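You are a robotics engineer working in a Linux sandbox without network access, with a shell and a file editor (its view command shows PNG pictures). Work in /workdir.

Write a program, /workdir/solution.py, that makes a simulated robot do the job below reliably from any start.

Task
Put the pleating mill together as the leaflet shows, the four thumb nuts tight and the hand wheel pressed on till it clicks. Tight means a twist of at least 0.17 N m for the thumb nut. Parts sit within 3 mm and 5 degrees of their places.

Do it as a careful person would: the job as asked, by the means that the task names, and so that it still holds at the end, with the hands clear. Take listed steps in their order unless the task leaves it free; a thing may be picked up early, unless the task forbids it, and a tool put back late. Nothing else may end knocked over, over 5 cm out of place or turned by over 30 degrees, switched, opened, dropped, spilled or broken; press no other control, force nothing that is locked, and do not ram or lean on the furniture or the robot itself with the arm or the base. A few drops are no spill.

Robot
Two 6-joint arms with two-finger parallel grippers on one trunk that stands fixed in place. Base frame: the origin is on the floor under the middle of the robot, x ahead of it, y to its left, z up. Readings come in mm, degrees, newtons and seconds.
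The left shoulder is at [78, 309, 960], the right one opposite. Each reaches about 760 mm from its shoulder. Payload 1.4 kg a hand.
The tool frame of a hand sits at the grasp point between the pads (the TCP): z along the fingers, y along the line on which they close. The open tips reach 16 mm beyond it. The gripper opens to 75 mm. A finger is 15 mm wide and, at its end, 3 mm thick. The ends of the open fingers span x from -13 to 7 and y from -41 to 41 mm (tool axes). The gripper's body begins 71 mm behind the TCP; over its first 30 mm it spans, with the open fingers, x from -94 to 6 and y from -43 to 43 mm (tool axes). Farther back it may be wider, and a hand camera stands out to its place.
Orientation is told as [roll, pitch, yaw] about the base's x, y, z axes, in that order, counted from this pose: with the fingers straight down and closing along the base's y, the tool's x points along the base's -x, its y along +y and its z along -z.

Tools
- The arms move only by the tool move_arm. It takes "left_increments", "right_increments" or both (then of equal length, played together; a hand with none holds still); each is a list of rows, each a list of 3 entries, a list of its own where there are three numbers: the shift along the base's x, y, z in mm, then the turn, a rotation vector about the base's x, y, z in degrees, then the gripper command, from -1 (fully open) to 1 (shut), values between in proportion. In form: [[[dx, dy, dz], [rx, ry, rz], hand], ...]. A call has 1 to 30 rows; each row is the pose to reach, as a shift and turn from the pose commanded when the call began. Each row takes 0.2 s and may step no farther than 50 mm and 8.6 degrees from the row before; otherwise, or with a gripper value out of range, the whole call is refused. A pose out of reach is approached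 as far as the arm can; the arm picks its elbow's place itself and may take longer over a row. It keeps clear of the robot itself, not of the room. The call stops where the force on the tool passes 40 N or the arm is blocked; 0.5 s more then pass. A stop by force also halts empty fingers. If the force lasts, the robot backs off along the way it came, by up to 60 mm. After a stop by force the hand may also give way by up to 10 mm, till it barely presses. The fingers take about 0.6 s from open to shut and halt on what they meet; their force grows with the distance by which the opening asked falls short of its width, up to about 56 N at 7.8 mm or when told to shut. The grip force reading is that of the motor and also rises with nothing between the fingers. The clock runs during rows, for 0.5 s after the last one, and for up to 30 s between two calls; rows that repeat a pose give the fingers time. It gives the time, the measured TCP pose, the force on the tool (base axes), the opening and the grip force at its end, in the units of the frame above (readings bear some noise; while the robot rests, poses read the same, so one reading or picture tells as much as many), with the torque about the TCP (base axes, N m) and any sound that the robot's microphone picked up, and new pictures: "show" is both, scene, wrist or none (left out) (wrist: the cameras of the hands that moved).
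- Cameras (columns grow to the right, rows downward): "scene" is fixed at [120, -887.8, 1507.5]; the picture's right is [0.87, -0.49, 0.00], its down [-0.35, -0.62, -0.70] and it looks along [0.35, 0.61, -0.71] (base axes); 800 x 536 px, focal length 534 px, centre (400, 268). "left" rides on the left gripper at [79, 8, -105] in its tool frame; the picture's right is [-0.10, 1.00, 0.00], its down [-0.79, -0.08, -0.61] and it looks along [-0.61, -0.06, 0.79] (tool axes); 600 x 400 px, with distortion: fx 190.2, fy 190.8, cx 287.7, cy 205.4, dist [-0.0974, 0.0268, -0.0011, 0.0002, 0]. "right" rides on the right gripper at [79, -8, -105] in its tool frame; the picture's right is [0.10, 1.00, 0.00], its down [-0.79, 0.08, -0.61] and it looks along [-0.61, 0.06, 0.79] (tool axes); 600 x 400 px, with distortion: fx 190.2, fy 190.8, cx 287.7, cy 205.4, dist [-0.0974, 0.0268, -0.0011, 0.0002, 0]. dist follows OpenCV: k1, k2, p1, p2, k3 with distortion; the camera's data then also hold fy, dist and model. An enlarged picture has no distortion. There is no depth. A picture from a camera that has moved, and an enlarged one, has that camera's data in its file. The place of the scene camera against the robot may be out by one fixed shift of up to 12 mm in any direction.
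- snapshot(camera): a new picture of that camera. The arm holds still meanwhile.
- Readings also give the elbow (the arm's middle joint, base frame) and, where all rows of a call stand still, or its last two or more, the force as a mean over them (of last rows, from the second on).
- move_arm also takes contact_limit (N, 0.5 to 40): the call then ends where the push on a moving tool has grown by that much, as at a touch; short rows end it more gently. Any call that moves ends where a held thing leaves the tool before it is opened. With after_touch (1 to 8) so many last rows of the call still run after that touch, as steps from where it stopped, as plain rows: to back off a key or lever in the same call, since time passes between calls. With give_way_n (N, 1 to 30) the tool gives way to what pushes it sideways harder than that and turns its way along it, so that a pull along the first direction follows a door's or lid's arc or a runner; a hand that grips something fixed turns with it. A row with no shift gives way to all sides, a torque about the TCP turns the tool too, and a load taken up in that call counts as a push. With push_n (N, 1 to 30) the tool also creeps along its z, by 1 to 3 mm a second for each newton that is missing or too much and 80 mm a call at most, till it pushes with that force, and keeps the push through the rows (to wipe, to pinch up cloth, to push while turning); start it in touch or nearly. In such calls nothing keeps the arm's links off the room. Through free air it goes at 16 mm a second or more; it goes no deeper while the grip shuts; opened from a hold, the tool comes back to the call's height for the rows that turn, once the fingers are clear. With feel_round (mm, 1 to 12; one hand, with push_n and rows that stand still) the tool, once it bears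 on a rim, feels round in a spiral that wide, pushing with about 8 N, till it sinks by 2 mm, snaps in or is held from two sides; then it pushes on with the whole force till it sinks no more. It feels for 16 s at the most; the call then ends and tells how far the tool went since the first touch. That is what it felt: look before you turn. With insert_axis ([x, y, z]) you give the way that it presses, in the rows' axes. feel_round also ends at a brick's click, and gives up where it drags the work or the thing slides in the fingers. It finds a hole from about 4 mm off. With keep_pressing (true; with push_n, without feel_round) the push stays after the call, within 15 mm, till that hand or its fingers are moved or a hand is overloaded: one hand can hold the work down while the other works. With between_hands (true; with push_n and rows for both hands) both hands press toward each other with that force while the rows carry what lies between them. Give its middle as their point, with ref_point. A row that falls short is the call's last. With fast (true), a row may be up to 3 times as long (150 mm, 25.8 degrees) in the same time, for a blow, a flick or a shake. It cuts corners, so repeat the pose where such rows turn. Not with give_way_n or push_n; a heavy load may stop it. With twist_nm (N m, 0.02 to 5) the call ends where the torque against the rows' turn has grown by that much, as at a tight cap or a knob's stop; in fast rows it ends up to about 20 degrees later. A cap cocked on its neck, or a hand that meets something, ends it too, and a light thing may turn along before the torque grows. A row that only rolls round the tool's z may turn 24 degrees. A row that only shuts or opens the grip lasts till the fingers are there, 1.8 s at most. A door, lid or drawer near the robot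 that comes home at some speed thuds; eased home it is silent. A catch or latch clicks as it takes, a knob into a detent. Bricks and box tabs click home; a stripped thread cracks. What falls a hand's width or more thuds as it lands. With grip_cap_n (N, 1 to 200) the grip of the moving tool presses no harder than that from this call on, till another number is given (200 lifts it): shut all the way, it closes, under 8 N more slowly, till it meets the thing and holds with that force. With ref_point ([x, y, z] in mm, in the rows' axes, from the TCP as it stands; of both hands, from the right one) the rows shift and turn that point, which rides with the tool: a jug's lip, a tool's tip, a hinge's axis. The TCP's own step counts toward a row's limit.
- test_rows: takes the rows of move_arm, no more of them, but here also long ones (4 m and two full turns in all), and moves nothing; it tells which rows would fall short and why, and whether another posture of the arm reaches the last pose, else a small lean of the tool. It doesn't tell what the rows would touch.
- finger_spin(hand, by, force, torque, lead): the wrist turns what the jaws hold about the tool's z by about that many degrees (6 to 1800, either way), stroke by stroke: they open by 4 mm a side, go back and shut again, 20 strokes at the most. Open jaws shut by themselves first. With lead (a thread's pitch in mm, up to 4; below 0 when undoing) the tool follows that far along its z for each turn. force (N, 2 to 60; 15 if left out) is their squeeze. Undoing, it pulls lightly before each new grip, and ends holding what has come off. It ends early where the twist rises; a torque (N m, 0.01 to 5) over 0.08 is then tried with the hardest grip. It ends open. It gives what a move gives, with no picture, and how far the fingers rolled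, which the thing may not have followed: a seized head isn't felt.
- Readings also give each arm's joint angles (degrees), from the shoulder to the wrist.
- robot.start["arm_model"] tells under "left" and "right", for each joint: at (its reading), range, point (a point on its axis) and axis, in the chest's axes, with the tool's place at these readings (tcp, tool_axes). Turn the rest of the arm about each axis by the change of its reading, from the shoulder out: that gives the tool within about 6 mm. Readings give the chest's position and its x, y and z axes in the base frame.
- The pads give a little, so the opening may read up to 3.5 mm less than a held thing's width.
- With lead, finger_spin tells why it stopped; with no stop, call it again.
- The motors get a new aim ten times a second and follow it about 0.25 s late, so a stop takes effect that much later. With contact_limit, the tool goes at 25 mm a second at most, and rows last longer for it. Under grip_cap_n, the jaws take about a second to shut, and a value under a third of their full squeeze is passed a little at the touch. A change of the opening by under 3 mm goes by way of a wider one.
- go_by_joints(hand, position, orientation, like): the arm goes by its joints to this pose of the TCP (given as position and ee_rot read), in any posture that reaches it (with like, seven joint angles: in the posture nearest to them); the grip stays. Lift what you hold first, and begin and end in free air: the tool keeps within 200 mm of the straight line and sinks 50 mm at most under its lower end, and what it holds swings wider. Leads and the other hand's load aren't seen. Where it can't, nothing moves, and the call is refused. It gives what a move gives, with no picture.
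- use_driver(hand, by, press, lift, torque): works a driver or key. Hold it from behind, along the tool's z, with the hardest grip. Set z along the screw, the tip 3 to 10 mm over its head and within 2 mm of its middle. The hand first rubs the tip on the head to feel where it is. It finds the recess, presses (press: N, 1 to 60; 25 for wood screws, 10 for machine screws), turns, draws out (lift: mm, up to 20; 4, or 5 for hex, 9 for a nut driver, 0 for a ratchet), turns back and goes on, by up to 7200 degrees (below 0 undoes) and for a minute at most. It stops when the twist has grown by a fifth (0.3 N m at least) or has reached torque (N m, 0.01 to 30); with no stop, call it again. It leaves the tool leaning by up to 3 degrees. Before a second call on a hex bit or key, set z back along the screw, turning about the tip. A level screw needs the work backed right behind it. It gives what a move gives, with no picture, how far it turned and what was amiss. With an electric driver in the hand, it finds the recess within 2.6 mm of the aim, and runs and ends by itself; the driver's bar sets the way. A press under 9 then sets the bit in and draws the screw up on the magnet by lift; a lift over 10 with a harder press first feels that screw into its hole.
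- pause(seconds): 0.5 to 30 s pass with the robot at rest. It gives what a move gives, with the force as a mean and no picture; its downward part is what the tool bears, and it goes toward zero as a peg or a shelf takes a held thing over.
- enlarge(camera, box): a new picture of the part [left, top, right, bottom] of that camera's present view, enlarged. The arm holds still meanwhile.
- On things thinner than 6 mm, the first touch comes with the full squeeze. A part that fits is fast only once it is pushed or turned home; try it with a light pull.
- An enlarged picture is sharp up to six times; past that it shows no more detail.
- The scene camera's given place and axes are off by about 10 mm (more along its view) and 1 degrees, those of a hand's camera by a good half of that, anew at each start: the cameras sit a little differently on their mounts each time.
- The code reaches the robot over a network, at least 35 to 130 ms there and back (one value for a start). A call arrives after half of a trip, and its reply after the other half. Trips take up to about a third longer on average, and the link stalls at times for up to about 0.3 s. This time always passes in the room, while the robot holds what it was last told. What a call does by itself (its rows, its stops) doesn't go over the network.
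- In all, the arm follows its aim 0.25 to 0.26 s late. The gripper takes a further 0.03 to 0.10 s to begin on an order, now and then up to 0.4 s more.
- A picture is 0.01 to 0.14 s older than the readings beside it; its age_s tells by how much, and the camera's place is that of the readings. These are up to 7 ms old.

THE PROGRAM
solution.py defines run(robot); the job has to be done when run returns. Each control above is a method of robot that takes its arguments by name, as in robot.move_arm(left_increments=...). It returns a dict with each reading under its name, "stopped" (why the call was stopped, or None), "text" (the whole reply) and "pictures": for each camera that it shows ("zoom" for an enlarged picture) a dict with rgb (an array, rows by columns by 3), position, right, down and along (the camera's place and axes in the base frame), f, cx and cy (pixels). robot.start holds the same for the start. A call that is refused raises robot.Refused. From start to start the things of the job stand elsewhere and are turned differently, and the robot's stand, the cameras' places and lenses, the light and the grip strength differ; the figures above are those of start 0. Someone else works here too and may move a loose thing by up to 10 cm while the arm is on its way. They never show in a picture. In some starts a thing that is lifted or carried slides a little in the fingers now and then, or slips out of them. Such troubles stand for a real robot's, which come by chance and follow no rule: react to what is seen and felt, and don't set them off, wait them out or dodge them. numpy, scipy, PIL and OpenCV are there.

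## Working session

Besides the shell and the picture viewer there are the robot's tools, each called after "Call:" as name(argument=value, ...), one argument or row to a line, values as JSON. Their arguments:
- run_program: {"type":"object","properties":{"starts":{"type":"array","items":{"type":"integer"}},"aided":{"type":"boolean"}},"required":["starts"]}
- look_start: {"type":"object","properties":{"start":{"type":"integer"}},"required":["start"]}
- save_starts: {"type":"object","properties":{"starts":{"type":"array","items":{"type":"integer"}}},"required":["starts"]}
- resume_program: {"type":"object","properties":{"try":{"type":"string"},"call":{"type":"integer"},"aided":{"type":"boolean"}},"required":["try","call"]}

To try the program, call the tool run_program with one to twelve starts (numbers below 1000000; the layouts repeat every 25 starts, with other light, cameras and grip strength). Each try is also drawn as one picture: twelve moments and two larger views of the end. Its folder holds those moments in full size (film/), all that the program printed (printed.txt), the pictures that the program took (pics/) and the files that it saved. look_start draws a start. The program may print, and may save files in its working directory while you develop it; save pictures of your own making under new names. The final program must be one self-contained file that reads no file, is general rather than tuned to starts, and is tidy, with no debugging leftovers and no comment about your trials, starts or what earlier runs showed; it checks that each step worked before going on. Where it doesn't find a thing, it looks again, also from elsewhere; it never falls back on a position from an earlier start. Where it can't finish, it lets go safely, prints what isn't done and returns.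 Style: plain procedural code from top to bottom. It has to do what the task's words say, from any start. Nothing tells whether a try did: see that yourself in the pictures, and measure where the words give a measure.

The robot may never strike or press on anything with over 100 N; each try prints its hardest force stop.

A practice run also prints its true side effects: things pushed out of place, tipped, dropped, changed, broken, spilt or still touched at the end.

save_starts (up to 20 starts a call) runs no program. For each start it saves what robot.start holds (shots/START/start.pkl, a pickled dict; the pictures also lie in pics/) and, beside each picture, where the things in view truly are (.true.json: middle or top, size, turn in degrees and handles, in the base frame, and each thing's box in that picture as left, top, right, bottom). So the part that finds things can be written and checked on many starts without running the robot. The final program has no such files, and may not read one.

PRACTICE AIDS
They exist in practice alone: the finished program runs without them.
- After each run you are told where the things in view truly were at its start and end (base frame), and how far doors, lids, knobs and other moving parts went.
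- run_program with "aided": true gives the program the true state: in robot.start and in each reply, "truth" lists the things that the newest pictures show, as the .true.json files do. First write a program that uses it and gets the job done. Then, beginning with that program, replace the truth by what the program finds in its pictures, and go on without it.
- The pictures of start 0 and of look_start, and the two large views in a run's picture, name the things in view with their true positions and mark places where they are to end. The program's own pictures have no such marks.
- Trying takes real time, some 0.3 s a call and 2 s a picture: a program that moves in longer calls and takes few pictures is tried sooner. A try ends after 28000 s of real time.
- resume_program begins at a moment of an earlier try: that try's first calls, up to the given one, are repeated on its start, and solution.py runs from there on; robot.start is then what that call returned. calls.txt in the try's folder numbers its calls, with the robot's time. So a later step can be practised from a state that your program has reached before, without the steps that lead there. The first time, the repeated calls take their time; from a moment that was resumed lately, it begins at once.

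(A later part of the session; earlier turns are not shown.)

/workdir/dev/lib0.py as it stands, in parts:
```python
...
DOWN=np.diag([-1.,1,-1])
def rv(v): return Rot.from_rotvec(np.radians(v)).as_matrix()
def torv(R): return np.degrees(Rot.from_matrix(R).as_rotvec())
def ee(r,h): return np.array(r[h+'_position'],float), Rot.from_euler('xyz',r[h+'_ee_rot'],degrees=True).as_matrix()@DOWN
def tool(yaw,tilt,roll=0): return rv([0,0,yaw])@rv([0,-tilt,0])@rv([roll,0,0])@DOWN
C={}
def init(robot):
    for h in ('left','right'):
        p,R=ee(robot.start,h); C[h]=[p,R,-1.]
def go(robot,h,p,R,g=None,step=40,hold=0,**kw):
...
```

```bash
cd /workdir; cut -c1-170 runs/003_start0/printed.txt | head -105; ls runs/003_start0/pics
```

```text
 t 1.4 wall 2.79 p [ 428.1 -148.7  932.7] err [-1.9  1.3  2.7] rerr [-0.1  0.2 -0.2] F [-7.1, -2.4, -1.5] T [0.04, -0.02, -0.05] g 75.2 0.0 None
t: 1.4
left_position: [277.0, 439.2, 984.2]
left_ee_rot: [0.8, 0.0, 0.0]
left_force: [-1.0, 0.2, -0.1]
left_wrist_torque: [0.03, 0.0, -0.02]
left_grip_width: 74.8
left_grasp_force: 0.1
left_joint angles: [-27.7, 4.8, 0.0, 98.7, 76.2, 90.7, -27.7]
left_elbow: [97.9, 318.1, 1224.4]
right_position: [428.1, -148.7, 932.7]
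right_ee_rot: [-0.1, 0.2, -0.2]
right_force: [-7.1, -2.4, -1.5]
right_wrist_torque: [0.04, -0.02, -0.05]
right_grip_width: 75.2
right_grasp_force: 0.0
right_joint angles: [20.1, 39.4, 0.0, 62.3, 78.5, 90.0, 20.4]
right_elbow: [234.7, -233.1, 1162.1]
right joints allow a turn about the tool's z of: [100.0, -140.0]
chest position: [0.0, -0.1, 960.0]
chest axes: [[1.0, 0.0, 0.0], [0.0, 1.0, 0.0], [0.0, 0.0, 1.0]]
dict_keys(['stopped', 'text', 't', 'left_position', 'left_ee_rot', 'left_force', 'left_wrist_torque', 'left_grip_width', 'left_grasp_force', 'left_joint angles', 'left_el
enl 1.075578212738037 2.83 times; it has an f, cx and cy of its own (396, 600, 3) {'position': array([ 350.3, -155.4, 1038. ]), 'right': array([-0.09,  1.  , -0.  ]), 'do
 t 2.8 wall 2.99 p [ 489.6 -150.   880. ] err [-0.4  0.   0. ] rerr [-0.18  0.4  -0.18] F [1.9, 0.6, 0.9] T [0.04, 0.04, 0.01] g 75.2 0.1 None
[20.6, 31.0, 0.0, 88.5, 37.3, 98.6, 18.9]
pause t 4.5 wall 0.00 p [ 489.6 -150.1  880. ] err [-0.4 -0.1  0. ] rerr [-0.09  0.4  -0.14] F [1.6, 0.8, 0.4] T [0.01, 0.04, -0.01] g 75.2 0.1 None
pause t 6.1 wall 0.00 p [ 489.6 -150.1  880. ] err [-0.4 -0.1  0. ] rerr [-0.09  0.4  -0.14] F [1.4, 0.2, 0.0] T [0.05, 0.01, -0.05] g 75.2 0.0 None
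pause t 7.6 wall 0.00 p [ 489.6 -150.1  880. ] err [-0.4 -0.1  0. ] rerr [-0.18  0.4  -0.18] F [2.0, 0.6, 0.4] T [-0.02, 0.01, 0.01] g 75.2 0.1 None
ax0 1 t 8.4 wall 0.67 p [ 490.3 -150.   880.7] err [-0.7  0.   0.7] rerr [-0.09  0.3  -0.14] F [-1.4, -0.1, 0.0] T [0.0, -0.02, 0.02] g 75.2 0.0 None
ax0 1 t 9.1 wall 1.26 p [ 492.  -150.2  881.6] err [ 0.  -0.2  1.6] rerr [-0.09  0.1  -0.04] F [-2.1, -0.9, 0.2] T [0.02, -0.03, 0.0] g 75.2 0.0 None
ax0 1 t 9.9 wall 0.96 p [ 492.5 -151.2  881.6] err [-0.5 -1.2  1.6] rerr [-0.09  0.1  -0.14] F [-7.3, -3.5, -0.9] T [0.0, 0.0, -0.01] g 75.2 0.1 None
ax0 1 t 10.6 wall 0.81 p [ 493.  -149.8  881.2] err [-1.   0.2  1.2] rerr [-0.09  0.1  -0.14] F [-5.7, -1.3, -0.8] T [0.06, -0.04, -0.02] g 75.2 0.0 None
ax0 1 t 11.4 wall 0.80 p [ 494.3 -150.3  881.3] err [-0.7 -0.3  1.3] rerr [-0.  -0.  -0.2] F [-5.4, -1.5, -0.9] T [0.0, 0.04, -0.07] g 75.2 0.0 None
ax0 1 t 12.1 wall 0.82 p [ 495.4 -149.3  881.5] err [-0.6  0.7  1.5] rerr [-0.  -0.  -0.1] F [-2.3, 0.1, -0.1] T [0.02, -0.02, 0.01] g 75.2 0.1 None
ax0 -1 t 12.9 wall 0.91 p [ 495.4 -149.5  881.7] err [0.4 0.5 1.7] rerr [-0.  -0.1 -0.1] F [1.5, 1.3, 0.1] T [-0.02, 0.0, 0.01] g 75.2 0.0 None
ax0 -1 t 13.6 wall 0.71 p [ 494.8 -149.5  880.9] err [0.8 0.5 0.9] rerr [-0.09  0.   -0.14] F [1.0, 0.3, -0.8] T [0.04, 0.0, -0.01] g 75.2 0.1 None
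ax0 -1 t 14.4 wall 1.39 p [ 493.4 -149.8  879.4] err [ 0.4  0.2 -0.6] rerr [-0.09  0.2  -0.04] F [1.2, 1.5, -0.3] T [0.01, 0.01, -0.01] g 75.2 0.0 None
ax0 -1 t 15.1 wall 0.78 p [ 491.9 -150.   878.7] err [-0.1  0.  -1.3] rerr [-0.18  0.4  -0.08] F [1.8, 0.9, 0.1] T [0.0, 0.01, -0.02] g 75.2 0.2 None
ax0 -1 t 15.9 wall 0.74 p [ 491.8 -150.   878.6] err [ 0.8  0.  -1.4] rerr [-0.18  0.4  -0.08] F [1.3, -0.6, 0.8] T [0.02, 0.0, 0.01] g 75.2 0.1 None
ax0 -1 t 16.6 wall 0.80 p [ 490.5 -150.2  878.2] err [ 0.5 -0.2 -1.8] rerr [-0.27  0.5  -0.03] F [2.5, 0.7, 0.2] T [0.01, 0.03, -0.03] g 75.2 0.1 None
ax0 -1 t 17.4 wall 1.09 p [ 489.3 -150.2  878. ] err [ 0.3 -0.2 -2. ] rerr [-0.27  0.6  -0.03] F [2.7, 0.3, -0.7] T [-0.01, 0.01, 0.01] g 75.2 0.0 None
ax0 -1 t 18.1 wall 0.92 p [ 488.7 -150.8  877.6] err [ 0.7 -0.8 -2.4] rerr [-0.27  0.6  -0.03] F [2.2, 0.7, 0.0] T [-0.04, 0.0, 0.06] g 75.2 0.0 None
ax0 -1 t 18.9 wall 0.73 p [ 487.2 -151.8  878.2] err [ 0.2 -1.8 -1.8] rerr [-0.18  0.6  -0.08] F [4.9, 2.0, 0.2] T [-0.05, 0.06, -0.01] g 75.2 0.0 None
ax0 -1 t 19.6 wall 1.16 p [ 485.4 -151.4  878.1] err [-0.6 -1.4 -1.9] rerr [-0.18  0.5  -0.08] F [7.8, 3.1, -0.4] T [-0.02, 0.07, -0.01] g 75.2 0.1 None
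ax0 -1 t 20.4 wall 0.88 p [ 485.  -150.9  877.8] err [ 0.  -0.9 -2.2] rerr [-0.18  0.6   0.02] F [0.9, 0.5, 1.4] T [-0.01, 0.01, 0.0] g 75.2 0.0 None
ax0 -1 t 21.1 wall 0.84 p [ 483.7 -151.   877.7] err [-0.3 -1.  -2.3] rerr [-0.18  0.6   0.02] F [2.1, 1.3, -0.5] T [0.01, 0.06, 0.01] g 75.2 0.1 None
ax0 1 t 21.9 wall 0.78 p [ 484.4 -150.9  878.5] err [-0.6 -0.9 -1.5] rerr [-0.18  0.5   0.02] F [-0.4, -0.6, 0.1] T [0.01, 0.0, 0.03] g 75.2 0.1 None
ax0 1 t 22.6 wall 0.85 p [ 485.6 -150.4  879.8] err [-0.4 -0.4 -0.2] rerr [-0.09  0.3  -0.04] F [-0.9, -0.8, -0.2] T [0.03, 0.03, 0.01] g 75.2 0.0 None
ax0 1 t 23.4 wall 0.88 p [ 487.4 -150.4  881.5] err [ 0.4 -0.4  1.5] rerr [0.  0.1 0. ] F [-6.2, -1.9, -1.0] T [0.04, -0.05, 0.03] g 75.2 0.0 None
ax0 1 t 24.1 wall 0.93 p [ 487.7 -150.   880.4] err [-0.3  0.   0.4] rerr [0.  0.2 0. ] F [-0.7, 0.1, 0.2] T [0.0, 0.03, 0.0] g 75.2 0.1 None
ax0 1 t 24.9 wall 1.46 p [ 487.9 -150.   880.4] err [-1.1  0.   0.4] rerr [0.  0.2 0. ] F [-2.7, -1.5, -0.3] T [-0.01, 0.0, -0.01] g 75.2 0.2 None
ax0 1 t 25.6 wall 0.84 p [ 489.4 -149.3  881.4] err [-0.6  0.7  1.4] rerr [0. 0. 0.] F [-3.4, -1.0, -1.1] T [0.02, -0.05, 0.01] g 75.2 0.0 None
ax1 1 t 26.4 wall 0.77 p [ 490.4 -148.2  881.4] err [0.4 0.8 1.4] rerr [0. 0. 0.] F [-0.7, -0.9, 1.0] T [-0.04, 0.03, 0.03] g 75.2 0.1 None
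ax1 1 t 27.1 wall 0.88 p [ 490.6 -148.7  881.4] err [ 0.6 -0.7  1.4] rerr [0. 0. 0.] F [-1.4, -0.3, 0.2] T [0.01, -0.03, 0.02] g 75.2 0.1 None
ax1 1 t 27.9 wall 0.84 p [ 491.2 -147.5  881.3] err [ 1.2 -0.5  1.3] rerr [ 0.09 -0.    0.04] F [-2.9, -1.3, -0.5] T [0.04, -0.03, 0.04] g 75.2 0.1 None
ax1 1 t 28.6 wall 0.83 p [ 490.4 -146.5  881.5] err [ 0.4 -0.5  1.5] rerr [ 0.09 -0.    0.04] F [-2.4, -0.6, 0.3] T [0.01, -0.04, 0.02] g 75.2 0.0 None
ax1 1 t 29.4 wall 0.82 p [ 491.1 -145.7  881.5] err [ 1.1 -0.7  1.5] rerr [ 0.09 -0.    0.04] F [-6.2, -2.1, -0.7] T [0.03, -0.03, 0.02] g 75.2 0.0 None
ax1 1 t 30.2 wall 1.56 p [ 490.8 -144.5  880.8] err [ 0.8 -0.5  0.8] rerr [ 0.09 -0.    0.04] F [-1.0, -0.7, -0.7] T [0.05, 0.0, 0.01] g 75.2 0.1 None
ax1 -1 t 30.9 wall 0.77 p [ 490.8 -144.7  880.8] err [0.8 0.3 0.8] rerr [ 0.09 -0.    0.04] F [-0.3, -0.3, -0.8] T [0.05, -0.02, 0.02] g 75.2 0.0 None
ax1 -1 t 31.7 wall 1.04 p [ 490.9 -145.1  880.9] err [0.9 0.9 0.9] rerr [ 0.09 -0.    0.04] F [0.7, 0.3, -0.5] T [-0.01, -0.01, 0.04] g 75.2 0.1 None
ax1 -1 t 32.4 wall 0.80 p [ 491.  -145.4  880.9] err [1.  1.6 0.9] rerr [ 0.09 -0.   -0.06] F [0.9, 0.3, 1.8] T [0.0, 0.03, 0.03] g 75.2 0.1 None
ax1 -1 t 33.2 wall 1.01 p [ 490.1 -146.5  879.7] err [ 0.1  1.5 -0.3] rerr [ 0.   0.2 -0.1] F [0.7, 0.0, 0.4] T [0.0, 0.0, -0.01] g 75.2 0.1 None
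ax1 -1 t 33.9 wall 0.93 p [ 490.5 -147.5  879.8] err [ 0.5  1.5 -0.2] rerr [-0.09  0.2  -0.04] F [0.2, 0.9, -1.2] T [0.03, -0.05, -0.03] g 75.2 0.0 None
ax1 -1 t 34.7 wall 0.92 p [ 489.8 -148.7  878.3] err [-0.2  1.3 -1.7] rerr [-0.18  0.3  -0.08] F [1.1, 0.5, 0.4] T [-0.02, 0.02, 0.0] g 75.2 0.0 None
ax1 -1 t 35.4 wall 1.44 p [ 489.8 -149.   877.9] err [-0.2  2.  -2.1] rerr [-0.18  0.4  -0.08] F [1.9, 1.4, 0.9] T [-0.04, 0.08, -0.01] g 75.2 0.0 None
ax1 -1 t 36.2 wall 0.95 p [ 489.4 -150.5  878.4] err [-0.6  1.5 -1.6] rerr [-0.27  0.4  -0.13] F [2.1, 1.1, 0.6] T [-0.01, -0.01, -0.04] g 75.2 0.1 None
ax1 -1 t 36.9 wall 0.75 p [ 489.7 -152.3  878.1] err [-0.3  0.7 -1.9] rerr [-0.36  0.5  -0.17] F [0.3, 0.7, -0.2] T [-0.01, 0.03, 0.0] g 75.2 0.1 None
ax1 -1 t 37.7 wall 0.73 p [ 489.5 -153.   878. ] err [-0.5  1.  -2. ] rerr [-0.36  0.5  -0.17] F [1.5, 1.2, 0.0] T [-0.05, 0.01, 0.01] g 75.2 0.0 None
ax1 -1 t 38.4 wall 0.74 p [ 489.8 -154.   877.9] err [-0.2  1.  -2.1] rerr [-0.36  0.5  -0.17] F [0.4, 0.5, 0.3] T [-0.04, 0.02, -0.05] g 75.2 0.1 None
ax1 -1 t 39.2 wall 0.78 p [ 490.6 -155.8  877.9] err [ 0.6  0.2 -2.1] rerr [-0.36  0.5  -0.17] F [1.3, 1.4, -0.5] T [-0.03, 0.02, -0.04] g 75.2 0.0 None
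ax1 1 t 39.9 wall 0.76 p [ 490.5 -155.3  878. ] err [ 0.5 -0.3 -2. ] rerr [-0.36  0.5  -0.17] F [0.2, 0.0, -0.1] T [-0.02, -0.01, 0.0] g 75.2 0.0 None
ax1 1 t 40.7 wall 1.29 p [ 490.  -154.7  877.9] err [ 0.  -0.7 -2.1] rerr [-0.36  0.5  -0.07] F [-0.4, 0.4, 0.1] T [0.01, 0.02, 0.0] g 75.2 0.0 None
ax1 1 t 41.4 wall 0.72 p [ 490.  -154.2  878.3] err [ 0.  -1.2 -1.7] rerr [-0.27  0.5  -0.03] F [-0.4, 0.2, -1.3] T [0.01, -0.02, 0.06] g 75.2 0.0 None
ax1 1 t 42.2 wall 0.75 p [ 489.7 -152.8  878.3] err [-0.3 -0.8 -1.7] rerr [-0.27  0.5  -0.13] F [-0.4, -1.1, 0.7] T [0.03, -0.04, 0.07] g 75.2 0.1 None
ax1 1 t 42.9 wall 0.91 p [ 489.7 -152.8  878.3] err [-0.3 -1.8 -1.7] rerr [-0.18  0.5  -0.08] F [-1.3, -0.7, -0.5] T [0.01, -0.01, 0.01] g 75.2 0.1 None
ax1 1 t 43.7 wall 0.73 p [ 490.8 -151.4  879.9] err [ 0.8 -1.4 -0.1] rerr [-0.09  0.2  -0.04] F [-1.3, -0.9, -1.1] T [0.0, -0.04, -0.01] g 75.2 0.1 None
ax2 1 t 44.4 wall 0.67 p [ 490.6 -151.   880. ] err [ 0.6 -1.  -1. ] rerr [-0.09  0.2  -0.04] F [0.2, 0.1, -0.5] T [0.0, 0.0, 0.01] g 75.2 0.1 None
ax2 1 t 45.2 wall 0.93 p [ 490.4 -150.4  880.6] err [ 0.4 -0.4 -1.4] rerr [-0.09  0.3  -0.04] F [-1.4, -1.0, -0.3] T [0.02, 0.02, 0.03] g 75.2 0.1 None
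ax2 1 t 45.9 wall 1.14 p [ 490.6 -150.5  881.2] err [ 0.6 -0.5 -1.8] rerr [-0.09  0.3  -0.04] F [-2.3, -1.9, -1.1] T [-0.01, -0.07, 0.01] g 75.2 0.0 None
ax2 1 t 46.7 wall 0.88 p [ 490.8 -150.4  882.1] err [ 0.8 -0.4 -1.9] rerr [-0.09  0.3  -0.04] F [-0.3, -1.4, -0.6] T [0.01, -0.03, 0.04] g 75.2 0.0 None
ax2 1 t 47.4 wall 0.74 p [ 490.4 -150.8  882. ] err [ 0.4 -0.8 -3. ] rerr [-0.18  0.4  -0.08] F [0.3, 0.3, -0.4] T [-0.01, -0.02, 0.03] g 75.2 0.1 None
ax2 1 t 48.2 wall 0.79 p [ 490.5 -150.6  882.8] err [ 0.5 -0.6 -3.2] rerr [-0.18  0.4   0.02] F [0.0, -0.4, -0.4] T [0.03, 0.0, 0.04] g 75.2 0.0 None
ax2 -1 t 48.9 wall 0.84 p [ 490.5 -150.6  882.9] err [ 0.5 -0.6 -2.1] rerr [-0.18  0.4   0.02] F [0.2, -0.3, -1.7] T [-0.01, -0.03, 0.03] g 75.2 0.0 None
ax2 -1 t 49.7 wall 0.79 p [ 490.1 -150.   883.3] err [ 0.1  0.  -0.7] rerr [-0.09  0.4   0.06] F [1.4, 0.2, -0.6] T [-0.02, 0.01, 0.03] g 75.2 0.0 None
ax2 -1 t 50.4 wall 0.77 p [ 490.  -150.   882.1] err [ 0.   0.  -0.9] rerr [-0.09  0.4   0.06] F [2.8, 0.2, -0.2] T [-0.01, -0.01, 0.03] g 75.2 0.0 None
ax2 -1 t 51.2 wall 1.39 p [ 490.7 -150.9  882. ] err [ 0.7 -0.9  0. ] rerr [-0.09  0.3  -0.14] F [5.5, 2.5, 0.3] T [-0.04, 0.04, -0.03] g 75.2 0.1 None
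ax2 -1 t 51.9 wall 0.79 p [ 490.3 -150.   881.1] err [0.3 0.  0.1] rerr [-0.09  0.3  -0.04] F [1.3, 0.1, -0.2] T [0.01, 0.05, 0.04] g 75.2 0.0 None
ax2 -1 t 52.7 wall 0.90 p [ 490.3 -150.   881.2] err [0.3 0.  1.2] rerr [-0.09  0.3  -0.04] F [1.4, -0.5, -0.1] T [0.04, 0.04, -0.01] g 75.2 0.1 None
ax2 -1 t 53.4 wall 0.90 p [ 490.3 -150.1  880.6] err [ 0.3 -0.1  1.6] rerr [-0.09  0.2  -0.04] F [1.4, -0.1, -0.5] T [0.01, 0.01, -0.01] g 75.2 0.1 None
ax2 -1 t 54.2 wall 0.88 p [ 490.2 -150.1  879.8] err [ 0.2 -0.1  1.8] rerr [0.  0.2 0. ] F [1.6, 0.4, 0.3] T [0.01, 0.03, 0.0] g 75.2 0.0 None
ax2 -1 t 55.0 wall 0.65 p [ 490.3 -150.1  879.3] err [ 0.3 -0.1  2.3] rerr [0.  0.1 0. ] F [-0.3, -0.2, 1.1] T [-0.04, 0.04, 0.0] g 75.2 0.1 None
ax2 -1 t 55.7 wall 0.76 p [ 490.9 -150.2  878.6] err [ 0.9 -0.2  2.6] rerr [-0.  -0.  -0.1] F [-0.6, 0.5, 2.8] T [0.0, 0.12, 0.01] g 75.2 0.1 None
ax2 -1 t 56.5 wall 1.10 p [ 490.8 -150.1  878.3] err [ 0.8 -0.1  3.3] rerr [ 0.   0.1 -0.1] F [-1.8, -0.8, 0.4] T [-0.01, 0.03, -0.03] g 75.2 0.1 None
ax2 -1 t 57.2 wall 0.61 p [ 491.3 -149.9  877.5] err [1.3 0.1 3.5] rerr [ 0.09 -0.1  -0.06] F [0.2, 0.3, 0.7] T [0.0, 0.0, -0.01] g 75.2 0.0 None
ax2 1 t 58.0 wall 1.05 p [ 491.5 -150.4  877.8] err [ 1.5 -0.4  2.8] rerr [ 0.09 -0.1  -0.06] F [-1.2, 0.2, -1.3] T [0.03, -0.01, 0.02] g 75.2 0.1 None
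ax2 1 t 58.7 wall 0.68 p [ 491.1 -150.1  877.5] err [ 1.1 -0.1  1.5] rerr [ 0.09 -0.   -0.06] F [-0.3, -1.3, 0.4] T [0.08, -0.04, -0.02] g 75.2 0.0 None
ax2 1 t 59.5 wall 0.61 p [ 490.7 -149.4  877.3] err [0.7 0.6 0.3] rerr [0. 0. 0.] F [-0.3, -0.7, -0.8] T [0.01, -0.04, 0.0] g 75.2 0.0 None
ax2 1 t 60.2 wall 0.63 p [ 490.7 -149.5  877.2] err [ 0.7  0.5 -0.8] rerr [0.  0.1 0. ] F [-1.2, -0.9, 0.2] T [-0.02, -0.01, 0.0] g 75.2 0.0 None
ax2 1 t 61.0 wall 0.65 p [ 490.  -150.2  877.6] err [ 0.  -0.2 -1.4] rerr [-0.09  0.3  -0.04] F [-4.6, -2.1, -2.2] T [0.0, -0.05, 0.02] g 75.2 0.1 None
ax2 1 t 61.7 wall 1.08 p [ 489.7 -149.9  877.7] err [-0.3  0.1 -2.3] rerr [-0.09  0.3  -0.04] F [-1.5, -0.6, -0.3] T [-0.01, -0.06, 0.03] g 75.2 0.1 None
[20, 0, 0] t 62.5 wall 0.69 p [ 509.1 -149.1  881.4] err [-0.9  0.9  1.4] rerr [-0.  -0.1 -0.1] F [-7.1, -2.4, -1.5] T [0.03, -0.1, -0.02] g 75.2 0.1 None
pause t 64.0 wall 0.00 p [ 509.7 -149.   881.2] err [-0.3  1.   1.2] rerr [-0.  -0.1 -0.1] F [-1.7, -0.6, 0.4] T [0.0, -0.01, 0.02] g 75.2 0.0 None
[-20, 0, 0] t 64.8 wall 0.69 p [ 489.9 -151.4  877.6] err [-0.1 -1.4 -2.4] rerr [-0.18  0.6  -0.08] F [5.0, 1.6, 1.0] T [-0.02, 0.04, 0.05] g 75.2 0.1 None
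pause t 66.3 wall 0.00 p [ 489.8 -151.5  877.2] err [-0.2 -1.5 -2.8] rerr [-0.18  0.6  -0.08] F [2.0, 0.3, -0.4] T [0.01, 0.03, 0.03] g 75.2 0.0 None
[0, 20, 0] t 67.0 wall 1.41 p [ 490.3 -130.1  881.9] err [ 0.3 -0.1  1.9] rerr [ 0.18 -0.2   0.08] F [-4.7, -3.4, 0.6] T [0.06, 0.02, 0.05] g 75.2 0.0 None
000_left.json
000_left.png
000_right.json
000_right.png
000_scene.json
000_scene.png
001_right.json
001_right.png
002_zoom.json
002_zoom.png
003_right.json
003_right.png
003_scene.json
003_scene.png
004_zoom.json
004_zoom.png
005_zoom.json
005_zoom.png
```

```bash
cd /workdir; cat > dev/mont.py <<'E'
import sys
from PIL import Image, ImageDraw
out=sys.argv[1]; cols=int(sys.argv[2]); sc=float(sys.argv[3]); fs=sys.argv[4:]
ims=[Image.open(f).convert('RGB') for f in fs]
ims=[m.resize((int(m.width*sc),int(m.height*sc)),Image.LANCZOS) if sc!=1 else m for m in ims]
w=max(m.width for m in ims);h=max(m.height for m in ims)
W=Image.new('RGB',(w*cols,h*((len(ims)+cols-1)//cols)))
for i,m in enumerate(ims):
    ImageDraw.Draw(m).text((3,3),fs[i].split('/')[-1][:-4],fill=(255,255,0))
    W.paste(m,((i%cols)*w,(i//cols)*h))
W.save(out)
E
cd runs/003_start0/pics; python3 /workdir/dev/mont.py /workdir/pics/m.png 2 1 001_right.png 003_right.png 004_zoom.png 005_zoom.png; cat 004_zoom.json 003_right.json
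```

```text
{"position": [375.3, -157.1, 942.7], "right": [-0.0854, 0.9954, -0.0422], "down": [0.4624, 0.0772, 0.8834], "along": [0.8826, 0.056, -0.4668], "f": 542.6, "cx": 299.0, "cy": 192.5, "age_s": 0.044}{"position": [375.1, -156.7, 942.8], "right": [-0.0863, 0.9953, -0.0423], "down": [0.4619, 0.0777, 0.8836], "along": [0.8828, 0.0567, -0.4664], "f": 190.2, "cx": 287.7, "cy": 205.4, "fy": 190.8, "dist": [-0.0974, 0.0268, -0.0011, 0.0002, 0], "model": "radial", "age_s": 0.041}
```

View /workdir/pics/m.png

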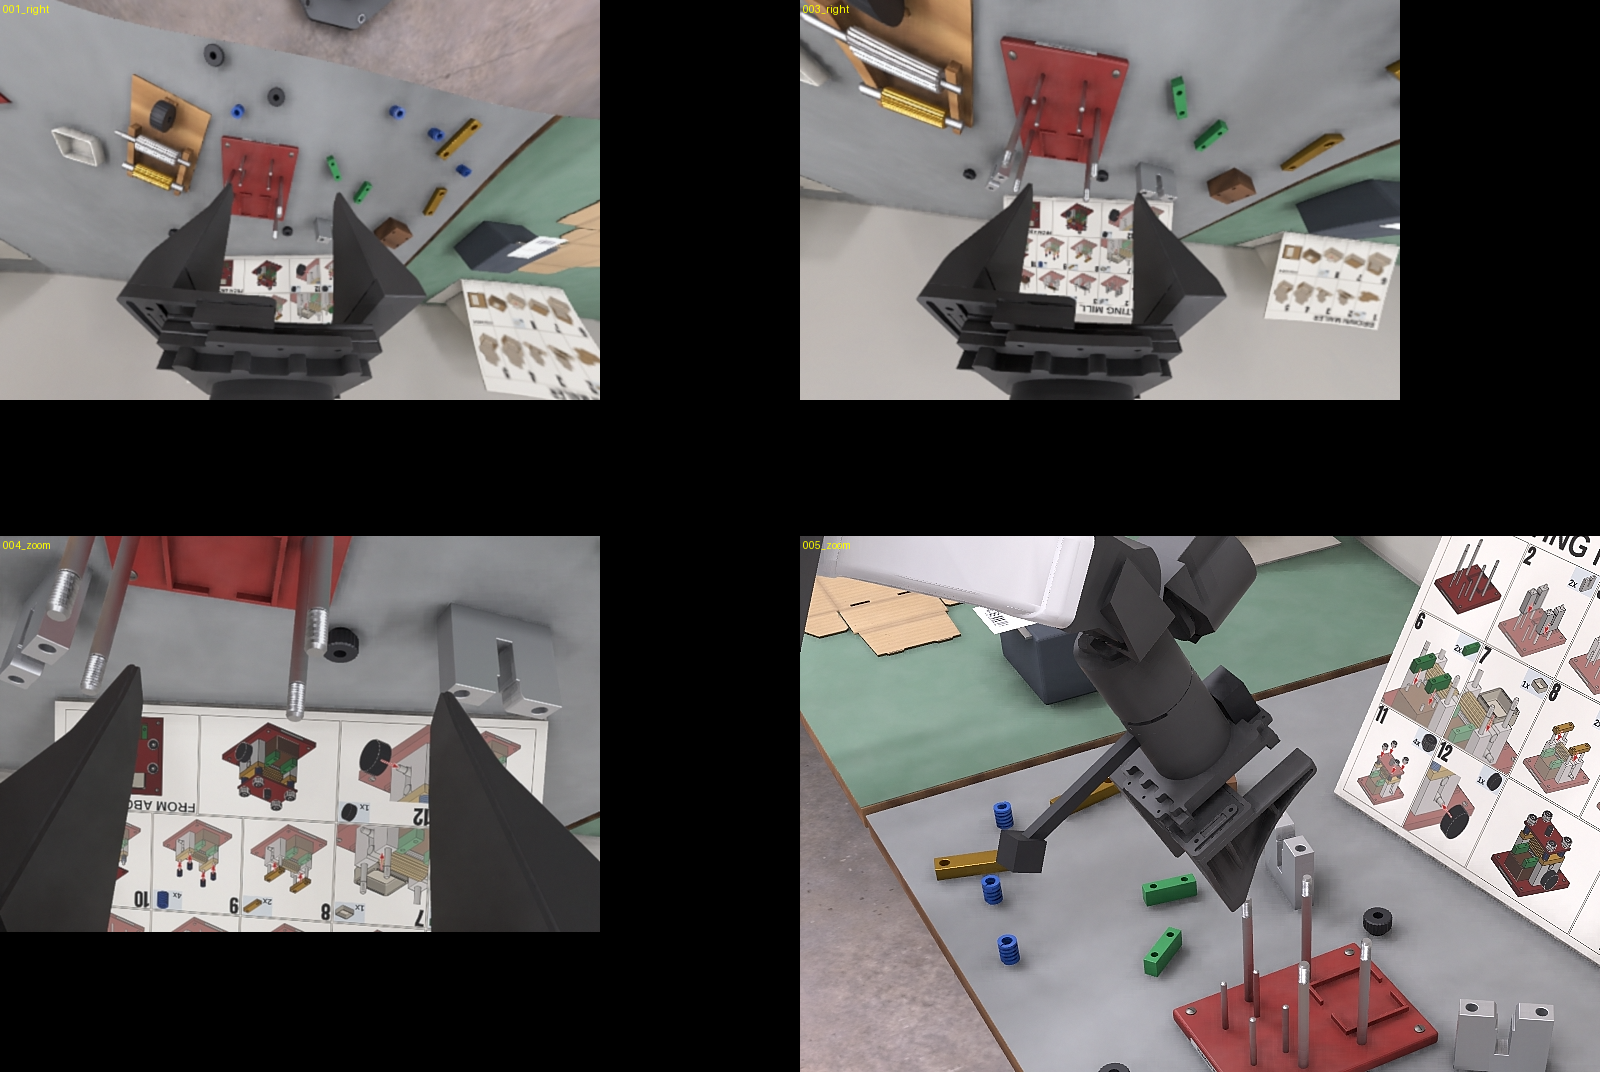

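```bash
cd /workdir; cat >> dev/lib0.py <<'E'
SIDE={'left':1,'right':-1}
LIM=np.array([[-148,173],[-88,118],[2,175],[-88,88],[2,178],[-118,118.]])
def Rx(a): a=np.radians(a); c,s=np.cos(a),np.sin(a); return np.array([[1,0,0],[0,c,-s],[0,s,c]])
def Ry(a): a=np.radians(a); c,s=np.cos(a),np.sin(a); return np.array([[c,0,s],[0,1,0],[-s,0,c]])
def Rz(a): a=np.radians(a); c,s=np.cos(a),np.sin(a); return np.array([[c,-s,0],[s,c,0],[0,0,1]])
def fk(h,q):
    s=SIDE[h]; R=Rz(-s*q[0]); p=np.array([60,300.*s,960])+R@[20,0,0]
    R=R@Ry(q[1]); p=p+R@[0,0,264]
    R=R@Ry(q[2]-90); p=p+R@[245,0,60]
    R=R@Ry(q[3]-90); p=p+R@[0,0,-74]
    R=R@Rx(s*(q[4]-90))@Rz(s*q[5])@DOWN
    return p+R@[44,0,166.3],R
def ik(h,p,R):
    s=SIDE[h]; w=np.asarray(p)-R@[44,0,166.3]-[60,300*s,960]
    a=np.degrees(np.arctan2(w[1],w[0])); M=Rz(-a)@R@DOWN
    b=np.degrees(np.arctan2(M[0,2],M[2,2])); c=np.degrees(np.arcsin(-M[1,2])); d=np.degrees(np.arctan2(M[1,0],M[1,1]))
    v=Rz(-a)@w-[20,0,0]+Ry(b)@[0,0,74]
    L=np.hypot(v[0],v[2]); l2=np.hypot(245,60)
    e=np.degrees(np.arccos(np.clip((L*L-264**2-l2**2)/(2*264*l2),-1,1)))
    q2=np.degrees(np.arctan2(v[0],v[2])-np.arctan2(l2*np.sin(np.radians(e)),264+l2*np.cos(np.radians(e))))
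    q3=e+np.degrees(np.arctan2(60,245))
    q=np.array([-s*a,q2,q3,b-q2-q3+180,90+s*c,s*d])
    return q,264+l2-L,min((q-LIM[:,0]).min(),(LIM[:,1]-q)[[0,1,2,3,4,5]].min())
def joints(r,h): return np.array(r[h+'_joint angles'])[[0,1,3,4,5,6]]
def wide_px(c,P):
    d=np.atleast_2d(P)-c['position']; z=np.maximum(d@c['along'],5); x=d@c['right']/z; y=d@c['down']/z
    if 'dist' in c:
        r2=np.minimum(x*x+y*y,4); k=1+c['dist'][0]*r2+c['dist'][1]*r2*r2; x=x*k;y=y*k
    return np.c_[c['cx']+c['f']*x,c['cy']+c.get('fy',c['f'])*y]
def handcam(robot,r,h):
    p,R=ee(r,h); s=SIDE[h]; c=dict(robot.start['pictures'][h])
    c.update(position=p+R@[79,8*s,-105],right=R@[-.1*s,.995,0],down=R@[-.79,-.08*s,-.61],along=R@[-.61,-.06*s,.79]); return c
def box_of(c,P,m=8):
    u=wide_px(c,P); H,W=c['rgb'].shape[:2]
    a=np.maximum(u.min(0)-m,0); b=np.minimum(u.max(0)+m,[W,H]); return [int(a[0]),int(a[1]),int(b[0]),int(b[1])]
def cube(c,s): return np.array(c)+np.array([[i,j,k] for i in(-.5,.5) for j in(-.5,.5) for k in(-.5,.5)])*s
E
cd dev; python3 - <<'E'
from lib0 import *
for i in (0,4):
  s=pickle.load(open(f'../shots/{i}/start.pkl','rb'))
  for h in SIDE:
    p,R=ee(s,h); q=joints(s,h); p2,R2=fk(h,q); print(p2-p,torv(R2@R.T),ik(h,p,R),q)
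print(ik('right',[489.6,-150,880],rv([-.18,.4,-.18])@tool(0,25)))
for h in SIDE:
  q=np.array([10,30,70,40,110,50]); print(ik(h,*fk(h,q)))
E
cd ..; cat dev/lib0.py > solution.py; cat >> solution.py <<'E'
def run(robot):
    init(robot); log=[]
    rng=np.random.default_rng(0)
    sc=robot.start['pictures']['scene']
    B=np.array([530,-150,780.])
    def shot(tag,cam,r,P,m=8):
        c=sc if cam=='scene' else handcam(robot,r,cam)
        try: z=robot.enlarge(camera=cam,box=box_of(c,P,m))['pictures']['zoom']
        except robot.Refused as e: print(tag,e); return
        log.append(dict(tag=tag,cam=cam,pic=z,r={k:v for k,v in r.items() if k not in('pictures','text')}))
    h='right'
    r=go(robot,h,[330,-330,1000],tool(0,0))
    r=robot.pause(seconds=.5)
    for t in robot.start['truth']: shot(t['name'],'scene',r,cube(t['centre'],max(t['size'])*np.array([1,1,.6])),10)
    shot('base','scene',r,cube(B,[170,130,100]),0)
    for h,n in (('right',40),('left',20)):
        k=0
        while k<n:
            R=tool(rng.uniform(-80,100) if h=='right' else rng.uniform(-100,20),rng.uniform(-25,35),rng.normal()*5)
            p=B+[rng.uniform(-110,60),rng.uniform(-90,90) if h=='right' else rng.uniform(0,200),rng.uniform(105,180)]
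            q,sl,lm=ik(h,p,R)
            if sl<8 or lm<8 or np.linalg.norm(torv(R@C[h][1].T))>70: continue
            c=handcam(robot,{h+'_position':p,h+'_ee_rot':Rot.from_matrix(R@DOWN).as_euler('xyz',degrees=True)},h)
            u=wide_px(c,cube(B-[0,0,50],[170,130,10]))
            if u.min()<10 or u[:,0].max()>590 or u[:,1].max()>230: continue
            r=go(robot,h,p,R,hold=1); k+=1
            if r['stopped']: print(r['stopped']); return
            shot('basev',h,r,cube(B,[170,130,115]))
        if h=='right': r=go(robot,h,[330,-330,1000],tool(0,0))
    pickle.dump(log,open('log.pkl','wb'))
E
```

```text
[-0.33  0.1  -0.22] [-0.04  0.06  0.  ] (array([-27.65,   4.79,  98.65,  76.19,  90.71, -27.65]), np.float64(135.21661437088557), np.float64(11.813130906912136)) [-27.7   4.8  98.7  76.2  90.7 -27.7]
[-0.01  0.18  0.44] [0.02 0.01 0.1 ] (array([28.17, 10.68, 91.63, 78.5 , 90.02, 28.27]), np.float64(114.59667442216897), np.float64(9.498562059568286)) [28.2 10.7 91.5 78.6 90.  28.2]
[-0.21 -0.05  0.18] [-0.04 -0.03  0.  ] (array([-33.86,   4.74,  89.31,  85.46,  90.75, -33.76]), np.float64(108.11704761117454), np.float64(2.5428807204759636)) [-33.9   4.7  89.3  85.5  90.7 -33.8]
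[ 0.24  0.09 -0.49] [-0.03  0.02  0.  ] (array([31.7 , 16.82, 83.6 , 79.15, 89.68, 31.7 ]), np.float64(92.88225793393599), np.float64(8.845129390310376)) [31.7 16.9 83.6 79.1 89.7 31.7]
(array([20.62, 31.01, 88.55, 37.32, 98.65, 18.98]), np.float64(106.04277363108656), np.float64(50.67975143490361))
(array([ 10.,  30.,  70.,  40., 110.,  50.]), np.float64(60.90032488004107), np.float64(48.0))
(array([ 10.,  30.,  70.,  40., 110.,  50.]), np.float64(60.90032488004107), np.float64(48.0))
```

Call:
run_program(
  starts=[0],
  aided=true,
)

```text
start 0: the program ran to its end; ended at 115 s after 140 calls; force stops 0; side effects: none; picture: runs/004_start0/film.png
truly, at the start (base frame, mm): steel roller middle [501.0, -353.0, 743.0], turned -16.0 degrees; brass roller middle [557.0, -366.0, 745.0], turned -21.0 degrees; slotted cheek middle [637.0, -11.0, 749.0], turned -7.0 degrees; pressure bar middle [405.0, 146.0, 726.0], turned -106.0 degrees; side guide middle [538.0, 26.0, 728.0], turned 81.0 degrees; slotted cheek middle [667.0, -287.0, 749.0], turned -125.0 degrees; pressure bar middle [534.0, 195.0, 726.0], turned 101.0 degrees; side guide middle [496.0, -46.0, 728.0], turned 127.0 degrees; feed block middle [630.0, 142.0, 738.0], turned 72.0 degrees; catch tray middle [523.0, -493.0, 731.0], turned 77.0 degrees; top plate middle [452.0, -626.0, 732.0], turned -73.0 degrees; die spring middle [386.0, 17.0, 730.0], turned -152.0 degrees; die spring middle [403.0, 99.0, 730.0], turned -146.0 degrees; die spring middle [427.0, -217.0, 730.0], turned 162.0 degrees; die spring middle [453.0, 198.0, 730.0], turned 54.0 degrees; hand wheel middle [445.0, -323.0, 747.0], turned 91.0 degrees
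truly, at the end (base frame, mm): steel roller middle [501.0, -353.0, 743.0], turned -16.0 degrees; brass roller middle [557.0, -366.0, 745.0], turned -21.0 degrees; slotted cheek middle [637.0, -11.0, 749.0], turned -7.0 degrees; pressure bar middle [405.0, 146.0, 726.0], turned -106.0 degrees; side guide middle [538.0, 26.0, 728.0], turned 81.0 degrees; slotted cheek middle [667.0, -287.0, 749.0], turned -125.0 degrees; pressure bar middle [534.0, 195.0, 726.0], turned 101.0 degrees; side guide middle [496.0, -46.0, 728.0], turned 127.0 degrees; feed block middle [630.0, 142.0, 738.0], turned 72.0 degrees; catch tray middle [523.0, -493.0, 731.0], turned 77.0 degrees; top plate middle [452.0, -626.0, 732.0], turned -73.0 degrees; die spring middle [386.0, 17.0, 730.0], turned -152.0 degrees; die spring middle [403.0, 99.0, 730.0], turned -146.0 degrees; die spring middle [427.0, -217.0, 730.0], turned 162.0 degrees; die spring middle [453.0, 198.0, 730.0], turned 54.0 degrees; hand wheel middle [445.0, -323.0, 747.0], turned 91.0 degrees
```

```bash
cd /workdir; cat runs/004_start0/printed.txt; ls runs/004_start0; cd runs/004_start0; python3 - <<'E'
import pickle, numpy as np
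from PIL import Image
L=pickle.load(open('log.pkl','rb'))
W=Image.new('RGB',(1600,1200))
x=y=0
for i in [0,1,5,3,4,8,9,10,11,15]:
    im=Image.fromarray(L[i]['pic']['rgb']); print(i,L[i]['tag'],im.size,L[i]['pic']['f'])
    w,h=im.size; im=im.crop((max(0,w//2-200),max(0,h//2-200),w//2+200,h//2+200))
    W.paste(im,(x,y)); x+=400
    if x>=1600: x=0;y+=400
W.save('/workdir/pics/m.png')
E
```

```text
calls.txt
film
film.png
log.pkl
pics
printed.txt
solution.py
0 steel roller (800, 536) 2531.2
1 brass roller (800, 536) 2860.2
5 slotted cheek (800, 536) 4269.0
3 pressure bar (800, 536) 4931.4
4 side guide (800, 536) 6217.9
8 feed block (800, 536) 5720.4
9 catch tray (800, 536) 4333.7
10 top plate (800, 536) 2217.2
11 die spring (800, 536) 8538.0
15 hand wheel (800, 536) 5608.3
```

View /workdir/pics/m.png

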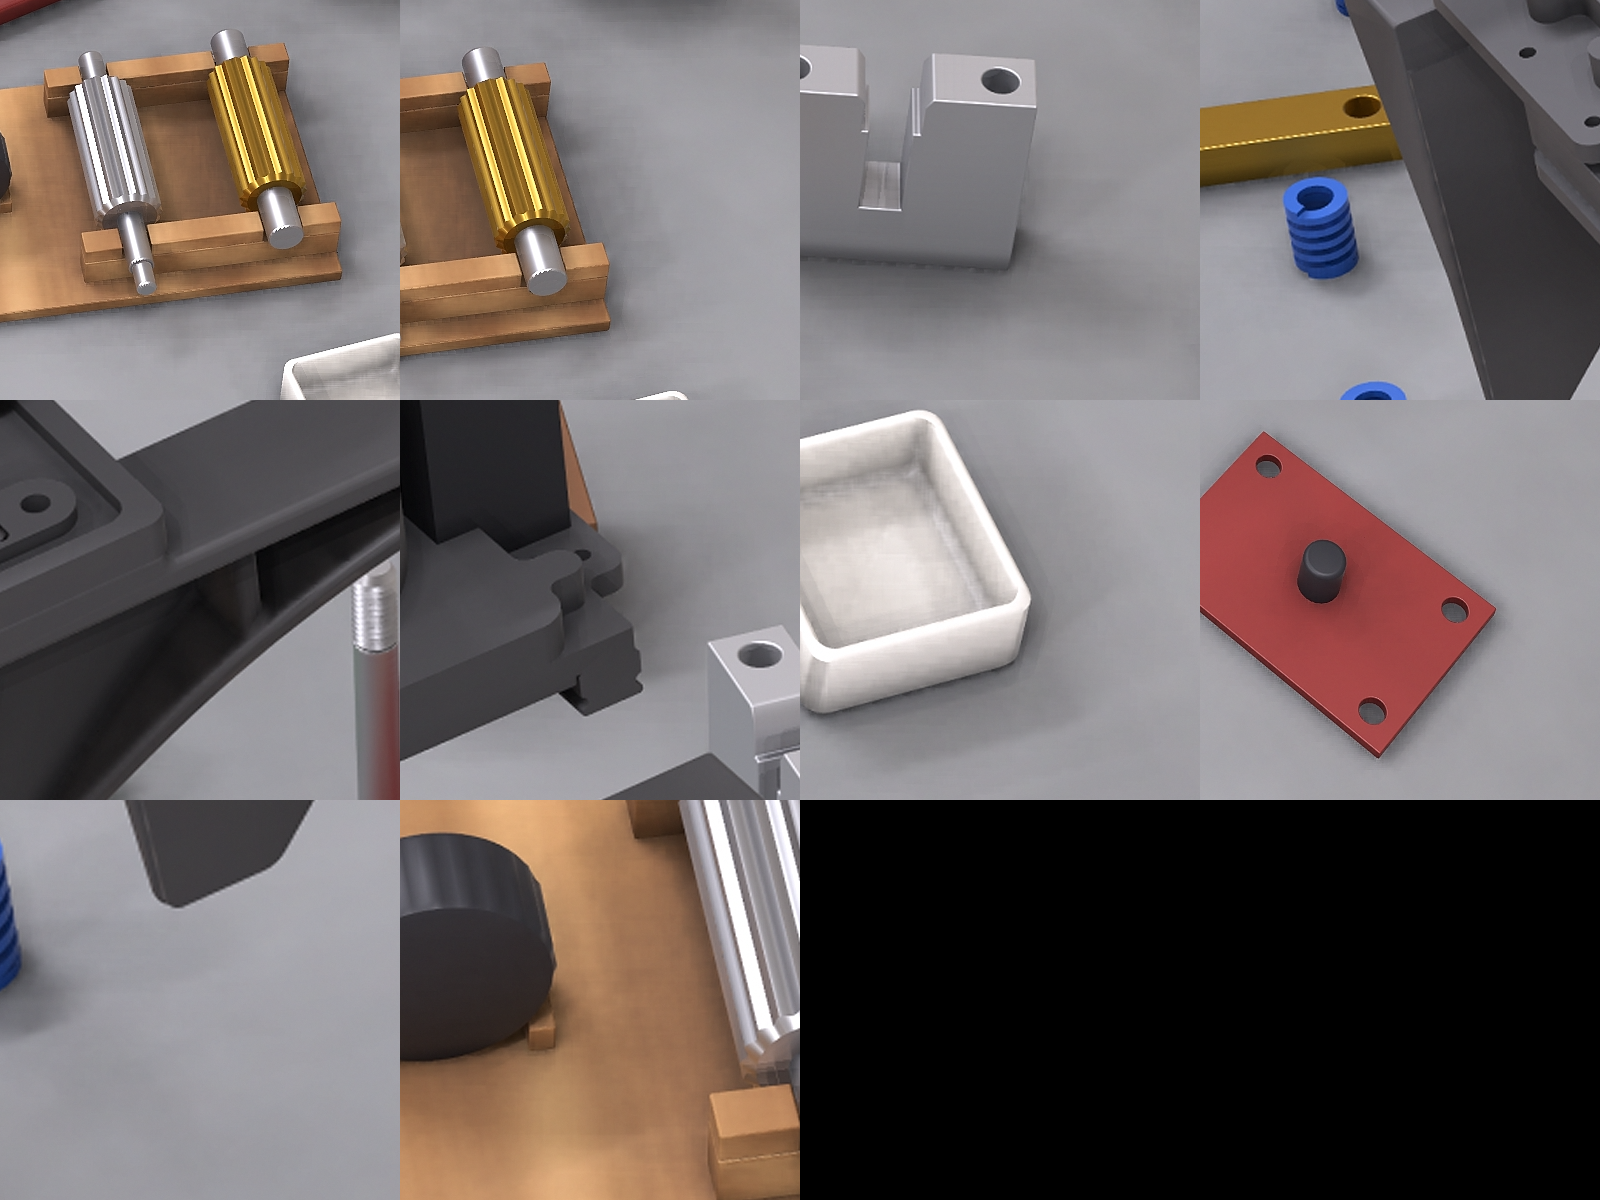

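```bash
cd /workdir/runs/004_start0; ls -l --time-style=full-iso pics/*.png | awk '{print $7,$9}' | sed -n '1,8p;20,30p;75,82p'; ls -l --time-style=full-iso . film| awk '{print $7,$9}'; python3 - <<'E'
import pickle, numpy as np
from PIL import Image
L=pickle.load(open('log.pkl','rb'))
W=Image.new('RGB',(1200,800))
for k,i in enumerate([17,22,40,60]):
    im=Image.fromarray(L[i]['pic']['rgb']); print(i,L[i]['tag'],im.size,L[i]['pic']['f'])
    W.paste(im,(k%2*600,k//2*400))
W.save('/workdir/pics/m.png')
E
```

```text
00:00:00.000000000 pics/000_left.png
00:00:00.000000000 pics/000_right.png
00:00:00.000000000 pics/000_scene.png
00:00:00.000000000 pics/003_zoom.png
00:00:00.000000000 pics/004_zoom.png
00:00:00.000000000 pics/005_zoom.png
00:00:00.000000000 pics/006_zoom.png
00:00:00.000000000 pics/007_zoom.png
00:00:00.000000000 pics/019_zoom.png
00:00:00.000000000 pics/022_zoom.png
00:00:00.000000000 pics/024_zoom.png
00:00:00.000000000 pics/026_zoom.png
00:00:00.000000000 pics/029_zoom.png
00:00:00.000000000 pics/031_zoom.png
00:00:00.000000000 pics/033_zoom.png
00:00:00.000000000 pics/036_zoom.png
00:00:00.000000000 pics/038_zoom.png
00:00:00.000000000 pics/040_zoom.png
00:00:00.000000000 pics/043_zoom.png
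00:00:00.000000000 pics/148_zoom.png
00:00:00.000000000 pics/150_zoom.png
00:00:00.000000000 pics/153_zoom.png
00:00:00.000000000 pics/155_zoom.png
00:00:00.000000000 pics/157_zoom.png
00:00:00.000000000 pics/159_zoom.png
 
 
00:00:00.000000000 calls.txt
23:04:08.911408022 film
00:00:00.000000000 film.png
23:03:56.739407695 log.pkl
23:03:56.551393762 pics
22:59:38.421558906 printed.txt
22:59:37.144899270 solution.py
 
 
 
00:00:00.000000000 00_0s.png
00:00:00.000000000 01_13s.png
00:00:00.000000000 02_24s.png
00:00:00.000000000 03_30s.png
00:00:00.000000000 04_40s.png
00:00:00.000000000 05_50s.png
00:00:00.000000000 06_63s.png
00:00:00.000000000 07_75s.png
00:00:00.000000000 08_87s.png
00:00:00.000000000 09_93s.png
00:00:00.000000000 10_104s.png
00:00:00.000000000 11_115s.png
17 basev (600, 396) 396.0
22 basev (600, 396) 395.7
40 basev (600, 396) 425.1
60 basev (600, 396) 432.0
```

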